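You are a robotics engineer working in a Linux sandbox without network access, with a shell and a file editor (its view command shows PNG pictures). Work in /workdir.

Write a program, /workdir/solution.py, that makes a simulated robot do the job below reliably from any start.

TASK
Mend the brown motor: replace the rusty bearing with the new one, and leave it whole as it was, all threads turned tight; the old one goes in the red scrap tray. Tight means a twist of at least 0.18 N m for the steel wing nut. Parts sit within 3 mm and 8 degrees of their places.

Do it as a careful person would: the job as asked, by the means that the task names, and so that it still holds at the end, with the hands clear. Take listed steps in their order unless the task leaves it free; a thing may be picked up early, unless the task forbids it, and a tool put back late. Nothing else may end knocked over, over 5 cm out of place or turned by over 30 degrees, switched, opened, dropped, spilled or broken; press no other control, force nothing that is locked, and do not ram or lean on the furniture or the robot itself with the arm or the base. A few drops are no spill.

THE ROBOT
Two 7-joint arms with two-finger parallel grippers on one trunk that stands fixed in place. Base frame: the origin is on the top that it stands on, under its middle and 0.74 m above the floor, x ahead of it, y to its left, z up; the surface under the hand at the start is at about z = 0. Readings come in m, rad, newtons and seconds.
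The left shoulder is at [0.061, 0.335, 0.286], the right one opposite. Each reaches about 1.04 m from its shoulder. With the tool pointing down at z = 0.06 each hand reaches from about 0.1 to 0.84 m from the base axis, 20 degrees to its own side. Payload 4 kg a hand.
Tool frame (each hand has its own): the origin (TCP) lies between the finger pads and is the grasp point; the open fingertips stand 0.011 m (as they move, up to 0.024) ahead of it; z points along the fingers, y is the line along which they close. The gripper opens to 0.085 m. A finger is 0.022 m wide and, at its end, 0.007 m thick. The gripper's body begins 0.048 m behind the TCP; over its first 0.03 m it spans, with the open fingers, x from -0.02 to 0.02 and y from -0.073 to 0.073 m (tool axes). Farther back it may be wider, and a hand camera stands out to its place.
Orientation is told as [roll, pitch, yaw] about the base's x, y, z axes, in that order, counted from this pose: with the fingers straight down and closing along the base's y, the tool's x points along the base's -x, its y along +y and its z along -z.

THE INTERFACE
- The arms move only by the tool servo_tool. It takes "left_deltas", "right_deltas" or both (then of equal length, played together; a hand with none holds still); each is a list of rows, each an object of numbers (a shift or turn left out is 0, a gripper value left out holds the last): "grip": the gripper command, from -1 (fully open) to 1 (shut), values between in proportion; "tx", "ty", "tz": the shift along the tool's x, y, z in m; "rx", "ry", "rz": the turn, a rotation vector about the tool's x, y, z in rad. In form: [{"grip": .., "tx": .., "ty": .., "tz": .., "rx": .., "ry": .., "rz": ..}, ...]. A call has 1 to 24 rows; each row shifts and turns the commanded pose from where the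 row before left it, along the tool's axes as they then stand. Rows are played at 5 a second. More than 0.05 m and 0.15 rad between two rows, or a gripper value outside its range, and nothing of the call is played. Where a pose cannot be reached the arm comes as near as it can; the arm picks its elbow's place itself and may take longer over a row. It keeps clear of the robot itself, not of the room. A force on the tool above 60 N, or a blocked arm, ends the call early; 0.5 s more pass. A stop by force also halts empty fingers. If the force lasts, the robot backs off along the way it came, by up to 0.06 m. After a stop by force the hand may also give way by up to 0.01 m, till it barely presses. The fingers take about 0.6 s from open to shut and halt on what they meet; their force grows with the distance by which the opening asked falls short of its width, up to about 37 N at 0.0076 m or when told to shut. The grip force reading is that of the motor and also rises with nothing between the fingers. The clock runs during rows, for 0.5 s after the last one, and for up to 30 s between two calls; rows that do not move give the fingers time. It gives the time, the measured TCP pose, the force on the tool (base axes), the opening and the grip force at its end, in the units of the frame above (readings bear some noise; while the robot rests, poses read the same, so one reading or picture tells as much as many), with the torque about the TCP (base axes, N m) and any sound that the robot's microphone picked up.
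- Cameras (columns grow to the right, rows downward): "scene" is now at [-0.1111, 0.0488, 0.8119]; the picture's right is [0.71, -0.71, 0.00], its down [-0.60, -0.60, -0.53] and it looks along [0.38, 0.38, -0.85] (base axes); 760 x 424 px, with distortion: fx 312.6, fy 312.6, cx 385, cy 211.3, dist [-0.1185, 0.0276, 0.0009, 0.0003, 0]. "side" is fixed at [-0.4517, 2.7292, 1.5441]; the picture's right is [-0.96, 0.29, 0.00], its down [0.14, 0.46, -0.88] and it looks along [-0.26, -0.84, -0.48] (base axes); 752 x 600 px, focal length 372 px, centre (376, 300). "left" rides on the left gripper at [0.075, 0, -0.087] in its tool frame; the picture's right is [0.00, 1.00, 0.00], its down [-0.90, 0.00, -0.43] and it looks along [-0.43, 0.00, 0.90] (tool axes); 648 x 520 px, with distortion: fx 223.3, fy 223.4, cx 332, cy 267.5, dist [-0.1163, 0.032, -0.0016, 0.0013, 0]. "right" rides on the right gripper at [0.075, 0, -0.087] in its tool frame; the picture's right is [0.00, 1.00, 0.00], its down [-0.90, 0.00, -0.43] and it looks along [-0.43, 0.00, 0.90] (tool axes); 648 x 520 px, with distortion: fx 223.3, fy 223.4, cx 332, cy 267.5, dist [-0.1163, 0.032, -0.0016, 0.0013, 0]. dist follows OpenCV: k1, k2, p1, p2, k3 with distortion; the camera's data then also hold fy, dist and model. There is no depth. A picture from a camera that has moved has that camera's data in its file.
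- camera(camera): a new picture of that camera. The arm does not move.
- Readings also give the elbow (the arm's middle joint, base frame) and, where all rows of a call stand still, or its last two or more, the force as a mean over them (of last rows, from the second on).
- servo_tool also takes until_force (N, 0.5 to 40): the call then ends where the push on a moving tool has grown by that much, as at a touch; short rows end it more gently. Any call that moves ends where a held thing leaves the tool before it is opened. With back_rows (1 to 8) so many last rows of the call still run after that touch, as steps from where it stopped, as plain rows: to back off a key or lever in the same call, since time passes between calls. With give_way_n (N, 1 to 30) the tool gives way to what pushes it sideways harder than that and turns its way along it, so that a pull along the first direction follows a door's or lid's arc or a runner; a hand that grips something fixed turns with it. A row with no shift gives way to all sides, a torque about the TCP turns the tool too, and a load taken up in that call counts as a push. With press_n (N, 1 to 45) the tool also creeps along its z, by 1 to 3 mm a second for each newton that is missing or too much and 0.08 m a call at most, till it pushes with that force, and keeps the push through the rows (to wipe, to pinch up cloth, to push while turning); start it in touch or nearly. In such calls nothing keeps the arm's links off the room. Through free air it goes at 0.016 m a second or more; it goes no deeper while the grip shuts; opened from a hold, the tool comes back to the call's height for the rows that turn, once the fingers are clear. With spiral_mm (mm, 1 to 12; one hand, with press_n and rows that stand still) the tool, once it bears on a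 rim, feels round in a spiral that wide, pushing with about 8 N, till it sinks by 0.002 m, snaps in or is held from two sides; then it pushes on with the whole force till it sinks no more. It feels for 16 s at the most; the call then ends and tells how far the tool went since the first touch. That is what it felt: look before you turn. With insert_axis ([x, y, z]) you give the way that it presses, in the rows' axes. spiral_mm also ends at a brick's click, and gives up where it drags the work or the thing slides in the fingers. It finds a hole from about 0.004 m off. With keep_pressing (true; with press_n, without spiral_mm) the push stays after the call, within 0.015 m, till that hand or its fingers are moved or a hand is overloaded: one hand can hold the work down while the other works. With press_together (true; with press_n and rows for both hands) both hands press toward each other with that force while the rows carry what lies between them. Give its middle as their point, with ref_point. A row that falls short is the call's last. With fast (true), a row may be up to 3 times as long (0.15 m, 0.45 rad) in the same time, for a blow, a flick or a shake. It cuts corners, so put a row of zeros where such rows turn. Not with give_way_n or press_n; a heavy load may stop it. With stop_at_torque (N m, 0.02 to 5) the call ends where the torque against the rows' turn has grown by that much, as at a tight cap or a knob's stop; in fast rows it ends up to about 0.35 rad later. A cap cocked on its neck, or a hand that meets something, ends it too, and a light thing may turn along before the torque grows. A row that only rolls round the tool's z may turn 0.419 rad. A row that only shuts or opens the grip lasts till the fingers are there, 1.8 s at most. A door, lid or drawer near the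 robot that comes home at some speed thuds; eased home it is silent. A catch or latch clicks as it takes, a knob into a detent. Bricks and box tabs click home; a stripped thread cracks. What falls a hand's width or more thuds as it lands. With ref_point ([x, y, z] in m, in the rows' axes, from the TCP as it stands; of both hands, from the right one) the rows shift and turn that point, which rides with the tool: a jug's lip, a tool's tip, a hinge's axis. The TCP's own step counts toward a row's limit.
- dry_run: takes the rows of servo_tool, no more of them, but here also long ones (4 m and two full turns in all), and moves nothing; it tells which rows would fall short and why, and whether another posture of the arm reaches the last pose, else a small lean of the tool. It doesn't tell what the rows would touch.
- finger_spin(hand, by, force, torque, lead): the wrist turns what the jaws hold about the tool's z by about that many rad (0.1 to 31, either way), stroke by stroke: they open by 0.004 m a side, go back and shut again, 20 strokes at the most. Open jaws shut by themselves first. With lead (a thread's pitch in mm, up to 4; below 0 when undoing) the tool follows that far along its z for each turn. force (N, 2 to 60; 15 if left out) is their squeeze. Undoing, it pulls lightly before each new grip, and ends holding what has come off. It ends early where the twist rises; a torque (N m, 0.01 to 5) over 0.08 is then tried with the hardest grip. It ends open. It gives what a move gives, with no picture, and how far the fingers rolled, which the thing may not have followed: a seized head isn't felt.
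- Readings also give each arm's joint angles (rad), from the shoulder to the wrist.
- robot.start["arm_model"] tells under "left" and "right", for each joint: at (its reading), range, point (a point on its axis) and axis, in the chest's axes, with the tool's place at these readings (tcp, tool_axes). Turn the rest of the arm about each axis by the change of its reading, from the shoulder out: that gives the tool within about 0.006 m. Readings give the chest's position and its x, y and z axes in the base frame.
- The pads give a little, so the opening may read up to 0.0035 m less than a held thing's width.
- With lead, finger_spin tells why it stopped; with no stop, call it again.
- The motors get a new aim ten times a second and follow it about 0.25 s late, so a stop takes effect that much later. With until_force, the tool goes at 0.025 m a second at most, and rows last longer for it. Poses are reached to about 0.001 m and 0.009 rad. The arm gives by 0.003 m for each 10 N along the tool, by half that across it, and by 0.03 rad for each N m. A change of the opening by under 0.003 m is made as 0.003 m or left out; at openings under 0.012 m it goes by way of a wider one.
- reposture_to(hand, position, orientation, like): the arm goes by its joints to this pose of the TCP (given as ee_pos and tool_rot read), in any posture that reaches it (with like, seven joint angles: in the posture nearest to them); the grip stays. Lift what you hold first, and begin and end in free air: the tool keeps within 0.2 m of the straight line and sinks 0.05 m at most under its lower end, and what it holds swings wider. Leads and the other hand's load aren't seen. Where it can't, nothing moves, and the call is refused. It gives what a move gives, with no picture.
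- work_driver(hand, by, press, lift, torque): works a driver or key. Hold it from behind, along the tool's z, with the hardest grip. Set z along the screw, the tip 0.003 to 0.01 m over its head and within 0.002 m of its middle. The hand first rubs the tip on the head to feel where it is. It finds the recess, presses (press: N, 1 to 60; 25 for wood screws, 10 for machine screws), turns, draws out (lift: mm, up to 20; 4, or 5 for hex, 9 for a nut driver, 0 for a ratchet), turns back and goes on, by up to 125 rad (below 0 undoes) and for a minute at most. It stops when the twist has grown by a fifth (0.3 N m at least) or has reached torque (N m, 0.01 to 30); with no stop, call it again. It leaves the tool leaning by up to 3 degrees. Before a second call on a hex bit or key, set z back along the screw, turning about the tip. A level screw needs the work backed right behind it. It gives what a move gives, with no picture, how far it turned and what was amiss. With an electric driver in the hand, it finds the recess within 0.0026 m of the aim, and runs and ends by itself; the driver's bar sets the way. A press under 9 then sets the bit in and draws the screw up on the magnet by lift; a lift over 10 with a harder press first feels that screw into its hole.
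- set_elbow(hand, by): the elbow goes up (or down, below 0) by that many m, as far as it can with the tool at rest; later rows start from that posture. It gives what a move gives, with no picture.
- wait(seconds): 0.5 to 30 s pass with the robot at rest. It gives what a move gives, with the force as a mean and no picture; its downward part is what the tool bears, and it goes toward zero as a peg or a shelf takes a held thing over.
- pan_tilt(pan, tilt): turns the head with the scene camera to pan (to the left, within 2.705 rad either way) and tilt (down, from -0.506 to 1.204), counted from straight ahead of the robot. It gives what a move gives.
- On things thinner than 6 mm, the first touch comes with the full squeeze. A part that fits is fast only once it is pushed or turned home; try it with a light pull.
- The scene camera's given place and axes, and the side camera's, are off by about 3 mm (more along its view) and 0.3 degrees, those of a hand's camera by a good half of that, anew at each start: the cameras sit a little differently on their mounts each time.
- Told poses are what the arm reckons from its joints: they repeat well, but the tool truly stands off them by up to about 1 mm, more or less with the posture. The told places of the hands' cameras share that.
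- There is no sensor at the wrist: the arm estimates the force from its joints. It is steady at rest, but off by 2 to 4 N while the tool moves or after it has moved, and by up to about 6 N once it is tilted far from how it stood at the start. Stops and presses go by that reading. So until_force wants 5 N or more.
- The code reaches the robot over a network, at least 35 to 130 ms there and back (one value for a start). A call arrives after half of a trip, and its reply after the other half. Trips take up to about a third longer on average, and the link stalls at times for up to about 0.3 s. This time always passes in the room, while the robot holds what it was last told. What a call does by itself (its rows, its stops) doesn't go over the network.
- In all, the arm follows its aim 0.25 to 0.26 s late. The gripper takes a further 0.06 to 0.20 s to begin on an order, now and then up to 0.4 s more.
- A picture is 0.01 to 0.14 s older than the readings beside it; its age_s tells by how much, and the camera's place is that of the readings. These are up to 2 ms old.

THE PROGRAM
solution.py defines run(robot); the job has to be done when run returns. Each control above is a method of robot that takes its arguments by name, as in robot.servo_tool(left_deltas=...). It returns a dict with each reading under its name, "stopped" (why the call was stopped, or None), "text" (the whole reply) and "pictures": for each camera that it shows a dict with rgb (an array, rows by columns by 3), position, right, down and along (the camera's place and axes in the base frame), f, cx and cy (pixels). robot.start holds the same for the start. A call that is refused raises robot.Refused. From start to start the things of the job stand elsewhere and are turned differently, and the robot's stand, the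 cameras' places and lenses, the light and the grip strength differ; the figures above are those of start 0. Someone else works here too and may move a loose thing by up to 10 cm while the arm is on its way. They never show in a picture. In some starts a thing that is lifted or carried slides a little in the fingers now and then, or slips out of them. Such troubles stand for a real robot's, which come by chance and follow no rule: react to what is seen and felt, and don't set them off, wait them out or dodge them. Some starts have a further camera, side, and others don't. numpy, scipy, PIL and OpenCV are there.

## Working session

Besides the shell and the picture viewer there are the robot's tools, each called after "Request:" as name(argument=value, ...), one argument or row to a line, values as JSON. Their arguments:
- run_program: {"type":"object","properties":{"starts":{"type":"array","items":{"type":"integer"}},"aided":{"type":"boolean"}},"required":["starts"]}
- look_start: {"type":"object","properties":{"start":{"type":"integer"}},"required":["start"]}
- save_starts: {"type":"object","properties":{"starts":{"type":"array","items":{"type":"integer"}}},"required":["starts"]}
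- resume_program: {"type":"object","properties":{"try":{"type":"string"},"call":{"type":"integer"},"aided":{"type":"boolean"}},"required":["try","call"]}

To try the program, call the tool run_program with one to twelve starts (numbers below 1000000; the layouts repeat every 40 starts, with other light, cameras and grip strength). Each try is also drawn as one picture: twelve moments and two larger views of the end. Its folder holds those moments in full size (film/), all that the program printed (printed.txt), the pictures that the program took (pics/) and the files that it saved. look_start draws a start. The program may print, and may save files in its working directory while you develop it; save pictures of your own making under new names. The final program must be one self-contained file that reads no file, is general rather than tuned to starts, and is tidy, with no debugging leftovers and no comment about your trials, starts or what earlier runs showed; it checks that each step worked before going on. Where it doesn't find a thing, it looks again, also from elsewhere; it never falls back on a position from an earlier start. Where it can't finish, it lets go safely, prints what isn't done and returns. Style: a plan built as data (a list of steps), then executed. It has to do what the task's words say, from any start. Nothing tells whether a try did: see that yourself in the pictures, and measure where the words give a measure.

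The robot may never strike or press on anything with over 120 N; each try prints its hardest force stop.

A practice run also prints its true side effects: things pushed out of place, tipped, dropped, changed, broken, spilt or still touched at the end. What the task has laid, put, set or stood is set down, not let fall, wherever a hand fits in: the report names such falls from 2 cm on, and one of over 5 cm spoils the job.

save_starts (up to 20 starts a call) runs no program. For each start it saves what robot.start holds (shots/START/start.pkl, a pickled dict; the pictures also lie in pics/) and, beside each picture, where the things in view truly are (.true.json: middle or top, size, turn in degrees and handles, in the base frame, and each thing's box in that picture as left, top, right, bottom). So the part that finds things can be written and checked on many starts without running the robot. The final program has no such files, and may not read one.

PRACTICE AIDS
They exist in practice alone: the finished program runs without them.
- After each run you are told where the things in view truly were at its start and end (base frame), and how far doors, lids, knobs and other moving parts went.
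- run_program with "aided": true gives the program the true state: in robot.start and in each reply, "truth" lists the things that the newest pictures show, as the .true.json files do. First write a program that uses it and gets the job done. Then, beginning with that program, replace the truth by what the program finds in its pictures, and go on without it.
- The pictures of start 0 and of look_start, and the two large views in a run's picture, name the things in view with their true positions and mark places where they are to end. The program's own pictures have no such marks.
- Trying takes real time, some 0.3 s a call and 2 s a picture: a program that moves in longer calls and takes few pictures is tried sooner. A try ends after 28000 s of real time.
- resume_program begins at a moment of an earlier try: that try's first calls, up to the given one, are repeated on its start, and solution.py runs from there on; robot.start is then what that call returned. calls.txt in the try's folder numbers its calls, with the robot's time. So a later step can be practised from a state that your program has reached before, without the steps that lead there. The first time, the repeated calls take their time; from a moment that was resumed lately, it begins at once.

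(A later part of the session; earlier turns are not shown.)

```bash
            yaw = hand.yaw + nearest_alike(self.stud_angle - holes, 0, THIRD)
        else:
            self.measure_motor(view)
        axes = hand.axes_for(high, yaw)
        for height in (SHAFT_TOP + 0.012, kind.entry + 0.006):
            hand.settle(at_height(self.motor, height) - axes @ self.load_pose.foot, axes)

    def slide_home(self):
        """Lower the load along the shaft onto its seat, feeling for the way where it catches."""
        hand, kind = self.hand, self.load.kind
        yaw, nudges = hand.yaw, [0.012, -0.012, 0.024, -0.024, 0.038, -0.038]
        stages = [(kind.entry - 0.006, 0.002), (max(kind.seat, STUD_TOP) + 0.005, 0.005), (kind.seat - 0.008, 0.002)]
        for _ in range(9):
            for height, step in stages:
                if hand.place[2] > height + self.hang + 0.001 and hand.feel_down(height + self.hang, step):
                    break
            self.check_load()
            foot = self.load.foot[2]
            if foot < kind.seat + 0.003:
                return
            if kind is COVER and abs(foot - STUD_TOP) < 0.004:
                if not nudges:
                    break
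                hand.rise_to(STUD_TOP + 0.004 + self.hang)
                place = at_height(self.motor, STUD_TOP + 0.004)
                axes = hand.axes_for(hand.place, yaw + nudges.pop(0))
                hand.settle(place - axes @ self.load_pose.foot, axes)
            else:
                hand.feel_round()
                self.check_load()
                if self.load.foot[2] > foot - 0.002:
                    break
        raise Setback(f"the {self.load.name} does not go down onto its seat")

    def put_on(self, name):
        part = self.parts[name]
        view = self.look_down(self.motor)
        self.measure_motor(view)
        if part.kind is COVER and not self.on_motor(part.foot):
            self.measure_studs(view, STUD_BANDS, STUD_TOP - 0.003)
        if part.foot is None or not self.on_motor(part.foot) or not self.seated_as_seen(part):
            self.take_level(part)
            self.hold_over_shaft(self.home)
            self.slide_home()
            self.open_up()
            if not self.seated_as_seen(part):
                raise Setback(f"the {name} is not on its seat")

    def seated_as_seen(self, part):
        return tilt_of(self.locate(part).axis) < LEVEL and self.seated(part)

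    def nut_from_above(self, nut, view, near):
        """The pose of an upright nut close to near, and the yaw to take it with."""
        pose = best_match([view], NUT.bands, NUT.face, near, 0.004, 0.0002)
        if pose.score < NUT.clear_score:
            return None, None
        return pose, nearest_alike(wing_angle(view, pose.foot), self.home, np.pi)

    def grip_nut_on_stud(self, nut):
        """Take hold of a nut on its stud; tell whether it is there."""
        stud = self.stud(NUT_NAMES.index(nut.name))
        view = self.look_down(stud)
        self.measure_motor(view)
        height = np.clip(nut.foot[2], NUT.seat, NUT.seat + THREAD_LENGTH)
        pose, yaw = self.nut_from_above(nut, view, at_height(self.stud(NUT_NAMES.index(nut.name)), height))
        if pose:
            self.close_on(nut, pose, yaw)
            self.load = None
        return bool(pose)

    def stroke(self, nut, turn, step=Hand.ROW_ROLL, **options):
        """Turn the held nut, counter-clockwise for a turn over zero; tell whether that was stopped."""
        hand, yaw = self.hand, self.hand.yaw
        stopped = hand.play(hand.roll_rows(turn, step), **options)
        nut.foot[2] += THREAD_PITCH * (hand.yaw - yaw) / (2 * np.pi)
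        if abs(hand.opening - NUT.width) > 0.004:
            raise Setback(f"the fingers lost the {nut.name}")
        return stopped

    def regrip(self, nut, turn):
        """Go back over the wings by half a turn and take hold at the nut's new height."""
        hand, lift = self.hand, 0.018
        height = np.clip(nut.foot[2], NUT.seat, NUT.seat + THREAD_LENGTH) + NUT.hang
        hand.go([hand.grip_row(NUT.gap), {"tz": -lift}] + hand.roll_rows(turn)
                + [{"tz": float(lift + hand.place[2] - height)}, {}, hand.grip_row(0)])

    def comes_off(self):
        """Try the held nut with a light pull."""
        hand, height = self.hand, self.hand.place[2]
        hand.go([{"tz": -0.004}, {}])
        free = hand.place[2] - height > 0.0025
        if not free:
            hand.go([{"tz": 0.004}])
        return free

    def unscrew(self, name):
        hand, nut = self.hand, self.parts[name]
        if not self.grip_nut_on_stud(nut):
            return self.take_off_stray(nut)
        turn = self.home + np.pi / 2 - hand.yaw
        for _ in range(24):
            if self.stroke(nut, turn):
                raise Setback(hand.reading["stopped"])
            height = hand.place[2]
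            if nut.foot[2] > NUT.seat + 0.8 * THREAD_LENGTH and self.comes_off():
                self.note_load(nut, Pose(hand.place - (height - NUT.seat - THREAD_LENGTH) * UP, UP, 0))
                return self.park()
            turn = np.pi
            self.regrip(nut, -turn)
        raise Setback(f"the {name} does not come off")

    def take_off_stray(self, nut):
        if self.on_motor(self.locate(nut).foot):
            self.take_nut(nut)
            self.park()

    def take_nut(self, nut):
        foot = self.locate(nut).foot
        foot[2] = foot[2] if self.on_motor(foot) else BOARD_TOP
        pose, yaw = self.nut_from_above(nut, self.look_down(foot), foot)
        if not pose:
            raise Setback(f"the {nut.name} is not where it was seen")
        self.close_on(nut, pose, yaw)

    def set_on_stud(self, name):
        hand, nut, index = self.hand, self.parts[name], NUT_NAMES.index(name)
        view = self.look_down(self.stud(index))
        self.measure_motor(view)
        stud = best_match([view], STUD_BANDS, 0, at_height(self.stud(index), STUD_TOP), 0.004, 0.0001)
        if stud.score < 0.06:
            raise Setback(f"the stud of the {name} is not to be seen")
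        self.take_nut(nut)
        yaw = hand.yaw
        axes = self.travel(stud.foot + (0.01 + self.hang) * UP, yaw)
        for along, across in NUT_TRIES:
            hand.settle(stud.foot + 0.003 * UP + axes @ ([along, across, 0] - self.load_pose.foot), axes)
            hand.feel_down(NUT.seat + THREAD_LENGTH - 0.004 + self.hang, 0.0015, force=5)
            self.check_load()
            if abs(nut.foot[2] - NUT.seat - THREAD_LENGTH) < 0.003:
                self.open_up()
                nut.foot = at_height(stud.foot, NUT.seat + THREAD_LENGTH)
                return
            hand.rise_to(STUD_TOP + 0.003 + self.hang)
        raise Setback(f"the {name} does not go onto its stud")

    def tighten(self, name):
        hand, nut = self.hand, self.parts[name]
        if not self.grip_nut_on_stud(nut):
            self.set_on_stud(name)
            raise Setback(f"the {name} was not on its stud")
        turn = self.home - np.pi / 2 - hand.yaw
        for _ in range(20):
            step = Hand.ROW_ROLL if nut.foot[2] > NUT.seat + 0.001 else 0.14
            if self.stroke(nut, turn, step, stop_at_torque=0.33) or hand.twist > TIGHT_TWIST:
                if self.pull_tight(nut):
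                    break
            turn = nearest_alike(0, self.home + np.pi / 2 - hand.yaw, np.pi)
            self.regrip(nut, turn)
            turn = self.home - np.pi / 2 - hand.yaw
        else:
            raise Setback(f"the {name} does not get tight")
        hand.grip(NUT.gap)
        hand.rise_to(hand.place[2] + 0.03, 0.015)
        if nut.foot[2] > NUT.seat + 0.0012:
            raise Setback(f"the {name} jams before it is down")
        nut.foot[2] = NUT.seat

    def pull_tight(self, nut):
        """Turn on in small steps till several readings agree that the nut is tight."""
        twists = [self.hand.twist]
        for _ in range(14):
            self.stroke(nut, -0.06)
            twists.append(self.hand.twist)
            if len(twists) >= 3 and np.mean(twists[-3:]) > TIGHT_TWIST:
                return True
            if len(twists) >= 5 and np.mean(twists) < 0.1:
                break
        return False

    def recover(self):
        """Get back to an empty hand, clear of the work."""
        hand = self.hand
        hand.wait(0.5)
        self.check_load()
        if self.load:
            self.park()
        elif hand.place[2] < LOOK_HEIGHT:
            hand.grip(min(hand.opening + 0.012, Hand.FULL_OPENING))
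            hand.rise_to(LOOK_HEIGHT, 0.02)

    def withdraw(self):
        self.hand.rise_to(SURVEY_HEIGHT)


# ------------------------------------------------------------------ the plan

NUT_NAMES = ["first wing nut", "second wing nut", "third wing nut"]
NUT_TRIES = [(0, 0), (0.001, 0), (-0.001, 0), (0, 0.001), (0, -0.001), (0.002, 0), (-0.002, 0)]
PARTS = {"canopy": CANOPY, "cover": COVER, "rusty bearing": RUSTY_BEARING, "new bearing": NEW_BEARING,
         **{name: NUT for name in NUT_NAMES}}

Step = namedtuple("Step", "text action arguments")
PLAN = [
    Step("find the motor", Job.survey, ()),
    Step("take the canopy off", Job.take_off, ("canopy",)),
    *[Step(f"take the {name} off", Job.unscrew, (name,)) for name in NUT_NAMES],
    Step("look for room for the cover", Job.map_board, ()),
    Step("take the cover off", Job.take_off, ("cover",)),
    Step("lay the rusty bearing in the red tray", Job.scrap, ("rusty bearing",)),
    Step("fit the new bearing", Job.put_on, ("new bearing",)),
    Step("put the cover back", Job.put_on, ("cover",)),
    *[step for name in NUT_NAMES for step in (
        Step(f"set the {name} on its stud", Job.set_on_stud, (name,)),
        Step(f"turn the {name} tight", Job.tighten, (name,)))],
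    Step("put the canopy back", Job.put_on, ("canopy",)),
]
TRIES = 5


def carry_out(robot, job, step):
    """Try a step till it has worked; tell whether it has."""
    for _ in range(TRIES):
        try:
            step.action(job, *step.arguments)
            return True
        except (Setback, robot.Refused) as setback:
            print(f"{step.text}: {setback}")
        for _ in range(TRIES):
            try:
                job.recover()
                break
            except (Setback, robot.Refused) as setback:
                print(f"freeing the hand: {setback}")
        else:
            return False
    return False


def run(robot):
    job = Job(robot)
    for index, step in enumerate(PLAN):
        if not carry_out(robot, job, step):
            print("Not done: " + "; ".join(left.text for left in PLAN[index:]) + ".")
            break
    else:
        print("The motor is mended.")
    job.withdraw()
E
cat > src/z_dev.py <<'E'


# ================= dev logging (not part of the final program)
import builtins, pickle, time, traceback, os
_log = open('log.txt', 'w')
_state = {'n': 0, 'pic': 0, 'truth': {}, 'job': None}
def _f(x):
    if isinstance(x, Pose): return f'P({_f(x.foot)} t{np.degrees(tilt_of(x.axis * np.sign(x.axis[2]))):.1f}@{np.degrees(np.arctan2(x.axis[1], x.axis[0])):.0f} s{x.score:.2f})'
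    if isinstance(x, Part): return x.name
    if isinstance(x, View): return f'v{x.n}'
    if isinstance(x, np.ndarray) and x.shape == (3,): return '[' + ' '.join(f'{v*1e3:.1f}' for v in x) + ']'
    if isinstance(x, np.ndarray) and x.size > 6: return '.'
    if isinstance(x, (tuple, list)): return '(' + ' '.join(_f(v) for v in x) + ')' if len(x) < 7 and not (x and isinstance(x[0], (Band, Edge))) else '.'
    if isinstance(x, (float, np.floating)): return f'{x:.4f}'
    if callable(x): return '.'
    return str(x)
def log(*a): builtins.print(*a, file=_log, flush=True)
def print(*a):
    log('!!', *a); builtins.print(*[str(x)[:110] for x in a])
class _Proxy:
    def __init__(s, r): s.r = r; s.start = r.start; s.Refused = r.Refused; s.note(r.start)
    def note(s, rep):
        out = []
        tcp = np.array(rep['left_ee_pos'])
        for i, t in enumerate(rep.get('truth') or []):
            if 'centre' not in t or 'board' in t['name']: continue
            c = np.array(t['centre']); key = t['name']
            L = _state['truth'].setdefault(key, [])
            if key == 'steel wing nut' and len(L) < 3 and all(np.linalg.norm(c - o[0]) > 0.03 for o in L) or not L:
                L.append([c, t['tilt'], c - tcp, t['yaw']]); continue
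            o = min(L, key=lambda o: min(np.linalg.norm(c - o[0]), np.linalg.norm(c - tcp - o[2]) + 0.001))
            moved = np.abs(c - o[0]).max() > 0.0011 or abs(t['tilt'] - o[1]) > 1.5
            relm = np.abs(c - tcp - o[2]).max() > 0.0016 or abs(t['tilt'] - o[1]) > 1.5
            if moved and relm or ('motor' in key and 'cover' not in key and abs(t['yaw'] - o[3]) > 0.5):
                out.append(f"{key.split()[0][:3]+key.split()[-1][:3]}{_f(c)}t{t['tilt']}y{t['yaw']:.0f} rel{_f(c - tcp)}")
            if moved or abs(t['yaw'] - o[3]) > 0.5: o[0], o[1], o[3] = c, t['tilt'], t['yaw']
            o[2] = c - tcp
        return ' T:' + ' '.join(out) if out else ''
    def __getattr__(s, name):
        def call(**kw):
            t0 = time.time()
            rep = getattr(s.r, name)(**kw)
            _state['n'] += 1
            if name == 'camera':
                _state['pic'] += 1
                h = _state['job'].hand
                pic = dict(rep['pictures'][kw['camera']], tcp=rep['left_ee_pos'], rot=rep['left_tool_rot'], opening=rep['left_opening'], truth=rep.get('truth'), mount=h.mount, gains=h.gains)
                pic['png'] = cv2.imencode('.png', pic.pop('rgb'))[1]
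                pickle.dump(pic, open(f"v{_state['pic']}.pkl", 'wb'))
                log(f"  #{_state['n']} PIC v{_state['pic']}" + s.note(rep))
                return rep
            rows = kw.get('left_deltas', [])
            opt = ' '.join(f'{k[:6]}={v}' for k, v in kw.items() if k != 'left_deltas')
            extra = [x[:90] for x in rep['text'].split('\n') if x and not x.startswith(('left_', 'right_', 'chest', 'head', 'time', 'pictures', 'left joints allow', 'stopped', 'truth'))]
            st = rep['stopped'] or ''
            st = 'TOUCH' if 'changed by as much' in st else st[:90]
            r = rep['left_tool_rot']
            log(f"  #{_state['n']} {rep['time']:.0f}s {len(rows)}r {opt} {_f(np.array(rep['left_ee_pos']))} r{r[0]*1e3:.0f},{r[1]*1e3:.0f},{r[2]:.3f} F{rep['left_ft_force'][0]:.0f},{rep['left_ft_force'][1]:.0f},{rep['left_ft_force'][2]:.0f} M{rep['left_moment'][2]:.2f} o{rep['left_opening']*1e3:.1f} {st} {extra or ''}" + s.note(rep))
            return rep
        return call
def _wrap(owner, name, before=False):
    fn = owner[name] if isinstance(owner, dict) else getattr(owner, name)
    def w(*a, **k):
        args = ' '.join(_f(x) for x in a if not isinstance(x, (Job, Hand)))
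        if before: log(f' >{name} {args}')
        r = fn(*a, **k)
        if not before: log(f' ={name} {args} -> {_f(r)}')
        return r
    if isinstance(owner, dict): owner[name] = w
    else: setattr(owner, name, w)
_vi = View.__init__
def _vinit(s, *a): _vi(s, *a); s.n = _state['pic']
View.__init__ = _vinit
for _n in ('fit_edges', 'best_match', 'fit_mount', 'threefold_angle', 'wing_angle', 'find_tray'): _wrap(globals(), _n)
for _n in ('free_spot', 'grip_yaw', 'comes_off'): _wrap(Job, _n)
for _n in ('close_on', 'lay_down', 'locate', 'hold_over_shaft', 'slide_home', 'recover', 'pull_tight'): _wrap(Job, _n, True)
_wrap(Hand, 'settle', True)
_ji = Job.__init__
def _jinit(s, robot): _ji(s, robot); _state['job'] = s
Job.__init__ = _jinit
_co = carry_out
def carry_out(robot, job, step):
    log(f"STEP {step.text} at call {_state['n']} cpu {time.process_time():.0f}")
    st = {k: v for k, v in job.__dict__.items() if k not in ('hand', 'board', 'parts', 'load', 'load_pose')}
    st.update(feet={n: p.foot for n, p in job.parts.items()}, mount=job.hand.mount, gains=job.hand.gains, easy=job.hand.easy_yaw, board=job.board and job.board.__dict__['angle'], call=_state['n'])
    pickle.dump(st, open(f'state{PLAN.index(step)}.pkl', 'wb'))
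    return _co(robot, job, step)
_run = run
def run(robot):
    t0 = time.time()
    try: _run(_Proxy(robot))
    except Exception:
        log(traceback.format_exc()); builtins.print(traceback.format_exc()[-500:])
    log('real', time.time() - t0)
E
cat > build.sh <<'E'
#!/bin/bash
cd /workdir
cat src/a_vision.py src/b_hand.py src/c_job.py > solution.py
[ "$1" = dev ] && cat src/z_dev.py >> solution.py
[ -n "$2" ] && cat "$2" >> solution.py
python3 -c "import ast;ast.parse(open('solution.py').read())" && wc -l solution.py
E
chmod +x build.sh; ./build.sh dev; python3 -m pyflakes solution.py 2>&1 | head; df -h /workdir | tail -1
```

```text
1228 solution.py
python3.13: No module named pyflakes
/dev/vda        252G  2.3G   79G   3% /
```

```bash
cd /workdir && ls && cat build.sh && cat src/a_vision.py
```

```text
all.txt
body.py
build.sh
dev
lg.sh
lib0.py
mont.py
pics
runs
shots
solution.py
src
start0
tr.py
v
#!/bin/bash
cd /workdir
cat src/a_vision.py src/b_hand.py src/c_job.py > solution.py
[ "$1" = dev ] && cat src/z_dev.py >> solution.py
[ -n "$2" ] && cat "$2" >> solution.py
python3 -c "import ast;ast.parse(open('solution.py').read())" && wc -l solution.py
"""Mend the brown motor: swap its rusty bearing for the new one and close it up tight.

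The left arm does the work, guided by its hand camera and by touch.
Lengths are in metres, angles in radians, places in the base frame.
"""
from collections import namedtuple
from dataclasses import dataclass

import cv2
import numpy as np
from scipy.ndimage import gaussian_filter
from scipy.optimize import least_squares
from scipy.spatial.transform import Rotation

UP = np.array([0.0, 0.0, 1.0])
THIRD = 2 * np.pi / 3

# ------------------------------------------------------------------ what the things are like

BOARD_TOP = 0.009
BOARD_MIDDLE = np.array([0.0, -0.015])      # along and across the board, from the motor's axis
BOARD_HALF = np.array([0.35, 0.17])
BOARD_COLOUR = np.array([180.0, 148.0, 95.0])
TRAY_SIDE, TRAY_FLOOR, TRAY_RIM = 0.11, 0.013, 0.031
MOTOR_RADIUS, SHAFT_TOP = 0.096, 0.13
STUD_CIRCLE, STUD_TOP = 0.0864, 0.0648
THREAD_PITCH, THREAD_LENGTH = 0.001, 0.006
WING = ((0.009, 0.0125), (0.011, 0.015), (0.013, 0.0175))   # its upper edge: radius, height

# A round thing is found by the mean of a picture feature over rings about its axis (bands),
# and measured by the circles at which a feature rises or falls outward (edges).
Band = namedtuple("Band", "feature inner outer weight")
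Edge = namedtuple("Edge", "feature radius height rise")
Pose = namedtuple("Pose", "foot axis score")


@dataclass(frozen=True)
class Kind:
    radius: float
    face: float             # height over the foot of the plane in which the bands lie
    bands: tuple
    edges: tuple = ()
    clear_score: float = 0.2
    seat: float = 0.0       # height of the foot in the whole motor
    entry: float = 0.0      # height of the foot at which it meets its shaft or stud
    hang: float = 0.0       # how far under the TCP the foot is held
    width: float = 0.0      # between the pads
    gap: float = 0.0        # opening with which the fingers pass it
    squeeze: float = 0.0    # opening asked for to hold it


MOTOR = Kind(
    radius=MOTOR_RADIUS, face=0.0, seat=0.0484,
    bands=(Band("light", 0.057, 0.065, 1), Band("light", 0.068, 0.080, -1)),
    edges=(Edge("blue", 0.0660, 0.0, -1), Edge("blue", 0.0559, 0.0, 1)))
COVER = Kind(
    radius=MOTOR_RADIUS, face=0.0171, seat=0.048, entry=0.086,
    hang=0.052, width=0.045, gap=0.07,
    bands=(Band("green", 0.0485, 0.052, 1), Band("green", 0.036, 0.046, -0.5),
           Band("green", 0.055, 0.090, -0.8), Band("green", 0.099, 0.106, 0.3)),
    edges=(Edge("gold", 0.0479, 0.0173, 1), Edge("gold", 0.0525, 0.0170, -1),
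           Edge("gold", 0.0958, 0.0029, 1)))
CANOPY = Kind(
    radius=0.0275, face=0.024, seat=0.096, entry=SHAFT_TOP,
    hang=0.032, width=0.053, gap=0.075, squeeze=0.045,
    bands=(Band("light", 0.025, 0.027, 1), Band("light", 0.029, 0.034, -0.7),
           Band("light", 0.018, 0.023, -0.3)),
    edges=(Edge("blue", 0.02726, 0.0242, -1), Edge("blue", 0.02474, 0.0242, 1)))
NEW_BEARING = Kind(
    radius=0.0175, face=0.011, seat=0.068, entry=SHAFT_TOP,
    hang=0.025, width=0.034, gap=0.05,
    bands=(Band("light", 0.0080, 0.0102, 0.5), Band("light", 0.0113, 0.0136, -1),
           Band("light", 0.0147, 0.0168, 0.5),
           Band("grey", 0.008, 0.017, 0.5), Band("grey", 0.020, 0.025, -0.5)),
    edges=(Edge("blue", 0.01408, 0.0109, 1), Edge("blue", 0.01075, 0.0109, -1)))
RUSTY_BEARING = Kind(
    radius=0.0175, face=0.011, seat=0.068, entry=SHAFT_TOP,
    hang=0.024, width=0.034, gap=0.05,
    bands=(Band("rust", 0.011, 0.0175, 1), Band("rust", 0.0175, 0.022, -1)))
NUT = Kind(
    radius=0.0145, face=0.010, seat=0.051, entry=STUD_TOP,
    hang=0.027, width=0.0125, gap=0.024,
    bands=(Band("grey", 0.0035, 0.0066, 1), Band("grey", 0.0066, 0.010, -1)))
STUD_BANDS = (Band("grey", 0.0, 0.0028, 1), Band("grey", 0.0028, 0.0055, -1))
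HOLE_BANDS = (Band("green", 0.0, 0.0032, 1), Band("green", 0.0036, 0.0065, -1))

# ------------------------------------------------------------------ geometry


def polar(radius, angle):
    angle = np.asarray(angle, float)
    return radius * np.stack([np.cos(angle), np.sin(angle), 0 * angle], -1)


def at_height(point, z):
    return np.array([point[0], point[1], z])


def apart(a, b):
    """Distance seen from above."""
    return np.linalg.norm(np.asarray(a)[..., :2] - np.asarray(b)[..., :2], axis=-1)


def nearest_alike(angle, near, period):
    return angle + period * np.round((near - angle) / period)


def tilt_of(axis):
    return np.arccos(np.clip(axis[2], -1, 1))


def plane_axes(axis):
    first = np.cross([0.0, 1.0, 0.0], axis)
    first /= np.linalg.norm(first)
    return first, np.cross(axis, first)


def plane_grid(centre, axis, count, step):
    first, second = plane_axes(axis)
    line = np.arange(-count, count + 1) * step
    return centre + line[None, :, None] * first + line[:, None, None] * second


TILTED_AXES = [UP] + [np.cos(tilt) * UP + polar(np.sin(tilt), side)
                      for tilt in (0.25, 0.5) for side in np.arange(8) * np.pi / 4]

# ------------------------------------------------------------------ pictures


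class View:
    """A picture of the hand camera, with its colours balanced and its mount error taken out."""

    FINGER_SLOPE = 0.085    # the fingers stand in the picture below this ray

    def __init__(self, picture, mount, gains):
        self.rgb = (picture["rgb"] * gains).astype(np.float32)
        self.told_place = np.array(picture["position"], float)
        self.told_axes = Rotation.from_matrix(
            np.column_stack([picture["right"], picture["down"], picture["along"]])).as_matrix()
        self.focal = np.array([picture["f"], picture.get("fy", picture["f"])])
        self.middle = np.array([picture["cx"], picture["cy"]])
        self.lens = picture.get("dist", np.zeros(5))
        self.shows_hand = False
        self.remount(mount)
        red, green, blue = np.log(cv2.GaussianBlur(self.rgb, (0, 0), 0.5) + 8).transpose(2, 0, 1)
        self.features = {
            "rgb": self.rgb,
            "blue": self.rgb[..., 2].copy(),
            "gold": self.rgb[..., 1] - 0.9 * self.rgb[..., 2],
            "light": blue.copy(),
            "grey": blue - red,
            "red": red - green,
            "yellow": green - blue,
            "green": 2 * green - red - blue,
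            "rust": np.clip(np.minimum(red - green - 0.3, green - blue - 0.2), 0, 0.3) / 0.5,
        }

    def remount(self, mount):
        self.place = self.told_place + self.told_axes @ mount[:3]
        self.axes = self.told_axes @ Rotation.from_rotvec(mount[3:]).as_matrix()

    def rays(self, points):
        local = (points - self.place) @ self.axes
        return np.clip(local / np.maximum(local[..., 2:], 1e-3), -4, 4)

    def pixels(self, points):
        x, y, _ = np.moveaxis(self.rays(points), -1, 0)
        k1, k2, p1, p2, k3 = self.lens
        r2 = x * x + y * y
        radial = 1 + r2 * (k1 + r2 * (k2 + r2 * k3))
        bent = np.stack([x * radial + 2 * p1 * x * y + p2 * (r2 + 2 * x * x),
                         y * radial + 2 * p2 * x * y + p1 * (r2 + 2 * y * y)], -1)
        return (bent * self.focal + self.middle).astype(np.float32)

    def sees(self, points):
        pixels = self.pixels(points)
        inside = np.all((pixels > 2) & (pixels < np.array(self.rgb.shape[1::-1]) - 3), -1)
        return inside & (self.shows_hand | (self.rays(points)[..., 1] < self.FINGER_SLOPE))

    def sample(self, feature, points):
        return cv2.remap(self.features[feature], self.pixels(points), None, cv2.INTER_CUBIC)

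    def pixel_size(self, point):
        return np.linalg.norm(point - self.place) / self.focal[0]

    def band_scores(self, bands, centre, axis, span, step):
        """The points of a plane about centre, and how well the bands fit about each."""
        pad = int(max(band.outer for band in bands) / step) + 2
        points = plane_grid(centre, axis, int(span / step) + pad, step)
        seen = self.sees(points).astype(np.float32)
        radius = np.hypot(*np.mgrid[-pad:pad + 1, -pad:pad + 1]) * step
        samples = {name: self.sample(name, points) * seen for name in {b.feature for b in bands}}
        scores, shown = 0, True
        for band in bands:
            ring = (np.clip((radius - band.inner) / step + 0.5, 0, 1)
                    * np.clip((band.outer - radius) / step + 0.5, 0, 1))
            ring /= ring.sum()
            share = cv2.filter2D(seen, -1, ring)
            mean = cv2.filter2D(samples[band.feature], -1, ring) / np.maximum(share, 0.01)
            scores, shown = scores + band.weight * mean, shown & (share > 0.6)
        return points[pad:-pad, pad:-pad], (scores * shown)[pad:-pad, pad:-pad]

    def trace(self, edge, foot, axis, reach, count):
        """The rays to an edge, looked for within reach of where it should be."""
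        centre = foot + edge.height * axis
        step = self.pixel_size(centre) / 3
        radii = edge.radius + np.arange(-reach - 6 * step, reach + 6 * step, step)
        spokes = polar(1, np.arange(3 * count) * THIRD / count)[:, :2] @ np.array(plane_axes(axis))
        profiles = self.sample(edge.feature, centre + spokes[:, None] * radii[:, None])
        profiles = gaussian_filter(profiles, (1.2, 2), mode=("wrap", "nearest"))[::3]
        slopes, radii = edge.rise * np.gradient(profiles, axis=1)[:, 5:-5], radii[5:-5]
        best = np.clip(slopes.argmax(1), 1, len(radii) - 2)
        before, peak, after = (slopes[np.arange(count), best + k] for k in (-1, 0, 1))
        shift = 0.5 * (before - after) / np.minimum(before - 2 * peak + after, -1e-9)
        points = centre + spokes[::3] * (radii[best] + step * np.clip(shift, -1, 1))[:, None]
        sharp = (peak >= np.maximum(before, after)) & (peak > 0.25 * np.percentile(peak, 75))
        return self.rays(points[sharp & (peak > 0) & self.sees(points)])

    def misses(self, rays, edge, foot, axis):
        """By how many pixels the rays miss the edge."""
        centre = foot + edge.height * axis
        ways = rays @ self.axes.T
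        hits = self.place + ways * (((centre - self.place) @ axis) / (ways @ axis))[:, None]
        return (np.linalg.norm(hits - centre, axis=1) - edge.radius) / self.pixel_size(centre)


def best_match(views, bands, face, near, span, step, heights=None, axes=(UP,), allowed=None):
    """The pose about near at which the bands fit all views best."""
    best = Pose(np.array(near, float), UP, -np.inf)
    for height in [near[2]] if heights is None else heights:
        for axis in axes:
            centre = at_height(near, height + face)
            maps = [view.band_scores(bands, centre, axis, span, step) for view in views]
            feet, scores = maps[0][0] - face * axis, np.mean([m[1] for m in maps], 0)
            if allowed is not None:
                scores = np.where(allowed(feet), scores, -np.inf)
            index = np.unravel_index(scores.argmax(), scores.shape)
            if scores[index] > best.score:
                best = Pose(feet[index], axis, float(scores[index]))
    return best


def fit_edges(views, edges, pose, freedoms, count=90):
    """Refine a pose in its first freedoms of x, y, z and two tilts.

    The score is the share of the circles that was seen where the pose has them.
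    """
    def posed(change):
        change = np.r_[change, np.zeros(6 - freedoms)]
        return pose.foot + change[:3], Rotation.from_rotvec(30 * change[3:]).apply(pose.axis)

    def misses(change):
        foot, axis = posed(change)
        return np.concatenate([view.misses(rays, edge, foot, axis) for view, edge, rays in traces])

    change = np.zeros(freedoms)
    for reach in (0.002, 0.0013, 0.001):
        traces = [(view, edge, view.trace(edge, *posed(change), reach, count))
                  for view in views for edge in edges]
        if sum(len(rays) for _, _, rays in traces) < 20:
            return pose._replace(score=0.0)
        change = least_squares(misses, change, loss="cauchy", f_scale=0.4, x_scale=0.001).x
    return Pose(*posed(change), np.sum(np.abs(misses(change)) < 0.6) / (count * len(traces)))


def fit_mount(views, foot, mount):
    """The camera's mount error and the motor's place, from views of the closed motor."""
    traces = []
    for view in views:
        rough = best_match([view], COVER.bands, COVER.face, foot, 0.02, 0.001)
        own = fit_edges([view], COVER.edges, rough, 3)
        traces += [(view, edge, view.trace(edge, own.foot, UP, 0.001, 90)) for edge in COVER.edges]

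    def misses(values):
        for view in views:
            view.remount(values[:6])
        centre = at_height(values[6:], COVER.seat)
        return np.concatenate([view.misses(rays, edge, centre, UP) for view, edge, rays in traces]
                              + [values[:3] / 0.007, values[3:6] / 0.005])

    values = np.r_[mount, foot[:2]]
    for scale in (3.0, 0.5):
        values = least_squares(misses, values, loss="cauchy", f_scale=scale, x_scale=0.001).x
    return values[:6], at_height(values[6:], 0), np.median(np.abs(misses(values)))


def threefold_angle(view, bands, centre, axis=UP):
    """The angle of three like spots on the stud circle, and how clearly they show."""
    step = 0.0004
    _, scores = view.band_scores(bands, centre, axis, STUD_CIRCLE + 0.003, step)
    angles = np.arange(0, THIRD, 0.0005)
    spots = polar(STUD_CIRCLE / step, angles + THIRD * np.arange(3)[:, None])[..., :2]
    along = cv2.remap(scores, (spots + len(scores) // 2).astype(np.float32), None, cv2.INTER_CUBIC)
    total = np.clip(along, 0, None).sum(0)
    return angles[total.argmax()], total.max() - np.median(total)


def wing_angle(view, foot):
    """The direction of an upright nut's wings."""
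    angles = np.arange(0, np.pi, 0.02)
    wings = np.stack([foot + polar(side * radius, angles) + height * UP
                      for radius, height in WING for side in (1, -1)])
    return angles[gaussian_filter(view.sample("grey", wings).mean(0), 2, mode="wrap").argmax()]


def find_tray(view, near, span):
    """The middle of the red tray's floor, or None."""
    step = 0.002
    points = plane_grid(at_height(near, (TRAY_RIM + TRAY_FLOOR) / 2), UP, int(span / step), step)
    red = (view.sample("red", points) > 0.62) & (view.sample("yellow", points) < 0.35)
    red = cv2.morphologyEx((red & view.sees(points)).astype(np.uint8), cv2.MORPH_OPEN, np.ones((3, 3)))
    outlines, _ = cv2.findContours(red, cv2.RETR_EXTERNAL, cv2.CHAIN_APPROX_NONE)
    for outline in sorted(outlines, key=cv2.contourArea, reverse=True):
        middle, sides, _ = cv2.minAreaRect(outline)
        if (np.all(np.abs(np.array(sides) * step - TRAY_SIDE) < 0.018)
                and cv2.contourArea(outline) > 0.7 * sides[0] * sides[1]):
            return at_height(points[0, 0] + np.r_[middle, 0] * step, TRAY_FLOOR)
    return None


class Board:
    """The board that carries the motor, and a map of where it is bare."""

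    STEP = 0.002

    def __init__(self, motor, views):
        """Turn the board's outline about the motor till it fits the wood in the views."""
        self.motor = at_height(motor, BOARD_TOP)
        self.points = plane_grid(self.motor, UP, int(0.42 / self.STEP), self.STEP)
        self.bare = np.zeros(self.points.shape[:2], bool)
        points = self.points[::2, ::2]
        votes = 0
        for view in views:
            light = view.sample("light", points) > np.log(0.85 * BOARD_COLOUR[2])
            votes += view.sees(points) * ((light & self.looks_bare(view, points)) - 0.5)
        fits = {}
        for self.angle in np.radians(np.arange(0, 360, 0.5)):
            fits[self.angle] = votes[self.inset(points) > 0].sum()
        self.angle = max(fits, key=fits.get)

    @staticmethod
    def looks_bare(view, points):
        red, yellow = -np.diff(np.log(BOARD_COLOUR + 8))
        return ((np.abs(gaussian_filter(view.sample("red", points), 1) - red) < 0.1)
                & (np.abs(gaussian_filter(view.sample("yellow", points), 1) - yellow) < 0.13))

    def point(self, along, across):
        return self.motor + polar(along, self.angle) + polar(across, self.angle + np.pi / 2)

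    def inset(self, points):
        """How far inside the board's outline the points lie."""
        local = (points - self.motor) @ polar(1, [self.angle, self.angle + np.pi / 2]).T
        return np.min(BOARD_HALF - np.abs(local - BOARD_MIDDLE), -1)

    def update(self, view):
        below = apart(self.points, view.place) < 0.75 * (view.place[2] - BOARD_TOP)
        fresh = below & view.sees(self.points)
        self.bare[fresh] = self.looks_bare(view, self.points)[fresh]

    def room(self, discs, but=None):
        """For each map point, the distance to the nearest disc or thing seen on the board."""
        free = self.bare | (self.inset(self.points) < 0.008)
        if but is not None:
            free |= apart(self.points, but[0]) < but[1]
        for centre, radius in discs:
            free &= apart(self.points, centre) > radius
        return cv2.distanceTransform(free.astype(np.uint8), cv2.DIST_L2, 5) * self.STEP

    def read(self, grid, points):
        cells = np.round((points - self.points[0, 0])[..., :2] / self.STEP).astype(int)
        cells = np.clip(cells, 0, len(grid) - 1)
        return grid[cells[..., 1], cells[..., 0]]


def find_motor(view, near, span):
    """The closed motor's place and the gains that balance the colours by the board round it."""
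    rough = best_match([view], COVER.bands, COVER.face, at_height(near, COVER.seat), span, 0.002)
    pose = fit_edges([view], COVER.edges, rough, 3)
    if pose.score < 0.3 or abs(pose.foot[2] - COVER.seat) > 0.015:
        return None, None
    around = at_height(pose.foot, BOARD_TOP) + np.stack(
        [polar(radius, np.arange(0, 2 * np.pi, 0.05)) for radius in (0.125, 0.135, 0.145)])
    colour = np.median(view.sample("rgb", around)[view.sees(around)], 0)
    return at_height(pose.foot, 0), BOARD_COLOUR / colour
```

```bash
cd /workdir && cat src/b_hand.py
```

```text
# ------------------------------------------------------------------ the arm


class Setback(Exception):
    """A step did not go as it should. It may be begun anew."""


class Hand:
    """The left hand, fingers down, and its camera."""

    FULL_OPENING = 0.085
    FINGER_TIP = 0.024                      # ahead of the TCP, at the most
    CAMERA_OUT = 0.075                      # along the tool's x
    ROW_SHIFT, ROW_TURN, ROW_ROLL = 0.045, 0.14, 0.41
    WRIST_REACH = (0.262, 0.712)            # from the shoulder
    DOWN = np.diag([-1.0, 1.0, -1.0])

    def __init__(self, robot):
        self.robot, self.reading = robot, robot.start
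        model = robot.start["arm_model"]["left"]
        self.shoulder = np.add(robot.start["chest position"], model["point"][1])
        self.length = np.linalg.norm(np.subtract(model["point"][5], model["tcp"]))
        self.easy_yaw = self.reading["left_tool_rot"][2] + self.wrist
        self.mount, self.gains = np.zeros(6), np.ones(3)

    @property
    def place(self):
        return np.array(self.reading["left_ee_pos"])

    @property
    def axes(self):
        return Rotation.from_euler("xyz", self.reading["left_tool_rot"]).as_matrix() @ self.DOWN

    @property
    def wrist(self):
        return self.reading["left_joint angles"][6]

    @property
    def yaw(self):
        return nearest_alike(self.reading["left_tool_rot"][2], self.easy_yaw - self.wrist, 2 * np.pi)

    @property
    def opening(self):
        return self.reading["left_opening"]

    @property
    def twist(self):
        """The torque against a clockwise turn."""
        return self.reading["left_moment"][2]

    def lean_for(self, place):
        """The least lean away from the shoulder, or toward it, with which the arm gets there."""
        outward = at_height(place - self.shoulder, 0) / apart(place, self.shoulder)
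        leans = np.array(sorted(np.arange(-100, 101) * 0.005, key=abs))
        wrists = place + self.length * (np.outer(np.cos(leans), UP) + np.outer(np.sin(leans), outward))
        reach = np.linalg.norm(wrists - self.shoulder, axis=1)
        reached = (reach > self.WRIST_REACH[0]) & (reach < self.WRIST_REACH[1])
        return leans[reached.argmax()] * np.cross(UP, outward)

    def axes_for(self, place, yaw):
        turn = Rotation.from_rotvec(self.lean_for(place)) * Rotation.from_rotvec(yaw * UP)
        return turn.as_matrix() @ self.DOWN

    def rows_through(self, poses, step=ROW_SHIFT):
        """Rows from the measured pose through the given places and axes."""
        place, axes, rows = self.place, self.axes, []
        for goal, goal_axes in poses:
            turn = Rotation.from_matrix(axes.T @ goal_axes).as_rotvec()
            count = 1 + int(max(np.linalg.norm(goal - place) / step, np.linalg.norm(turn) / self.ROW_TURN))
            for _ in range(count):
                values = np.r_[axes.T @ (goal - place), turn] / count
                rows.append(dict(zip(("tx", "ty", "tz", "rx", "ry", "rz"), values.tolist())))
                axes = axes @ Rotation.from_rotvec(turn / count).as_matrix()
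            place = goal
        return rows

    def roll_rows(self, turn, step=ROW_ROLL):
        """Rows that add this turn to the yaw."""
        count = 1 + int(abs(turn) / step)
        return [{"rz": float(-turn / count)}] * count

    def grip_row(self, opening):
        return {"grip": 1 - 2 * opening / self.FULL_OPENING}

    def play(self, rows, **options):
        """Play rows; tell whether they were stopped on the way."""
        for first in range(0, len(rows), 24):
            self.reading = self.robot.servo_tool(left_deltas=rows[first:first + 24], **options)
            if self.reading["stopped"]:
                return True
        return False

    def go(self, rows):
        """Play rows that nothing should stop."""
        if self.play(rows):
            raise Setback(self.reading["stopped"])

    def settle(self, place, axes):
        """Take out what is left of the way to a pose."""
        for _ in range(3):
            turn = Rotation.from_matrix(self.axes.T @ axes).magnitude()
            if np.linalg.norm(place - self.place) < 0.0003 and turn < 0.004:
                return
            self.go(self.rows_through([(place, axes)]) + [{}])
        if np.linalg.norm(place - self.place) > 0.003:
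            raise Setback("the arm does not get to its place")

    def turn_to(self, yaw):
        self.go(self.roll_rows(yaw - self.yaw) + [{}])

    def rise_to(self, z, step=ROW_SHIFT):
        if z > self.place[2] + 0.001:
            self.go(self.rows_through([(at_height(self.place, z), self.axes)], step))

    def feel_down(self, z, step, force=6):
        """Go straight down to z, or till something bears; tell whether it does."""
        rows = self.rows_through([(at_height(self.place, z), self.axes)], step)
        return self.play(rows + [{}], until_force=force)

    def feel_round(self):
        """Let a held part that bears on the shaft's end find its way onto it."""
        self.play([{}] * 6, press_n=8, spiral_mm=4)

    def grip(self, opening):
        self.go([self.grip_row(opening)])

    def wait(self, seconds):
        self.reading = self.robot.wait(seconds=seconds)

    def view(self):
        self.reading = self.robot.camera(camera="left")
        return View(self.reading["pictures"]["left"], self.mount, self.gains)
```

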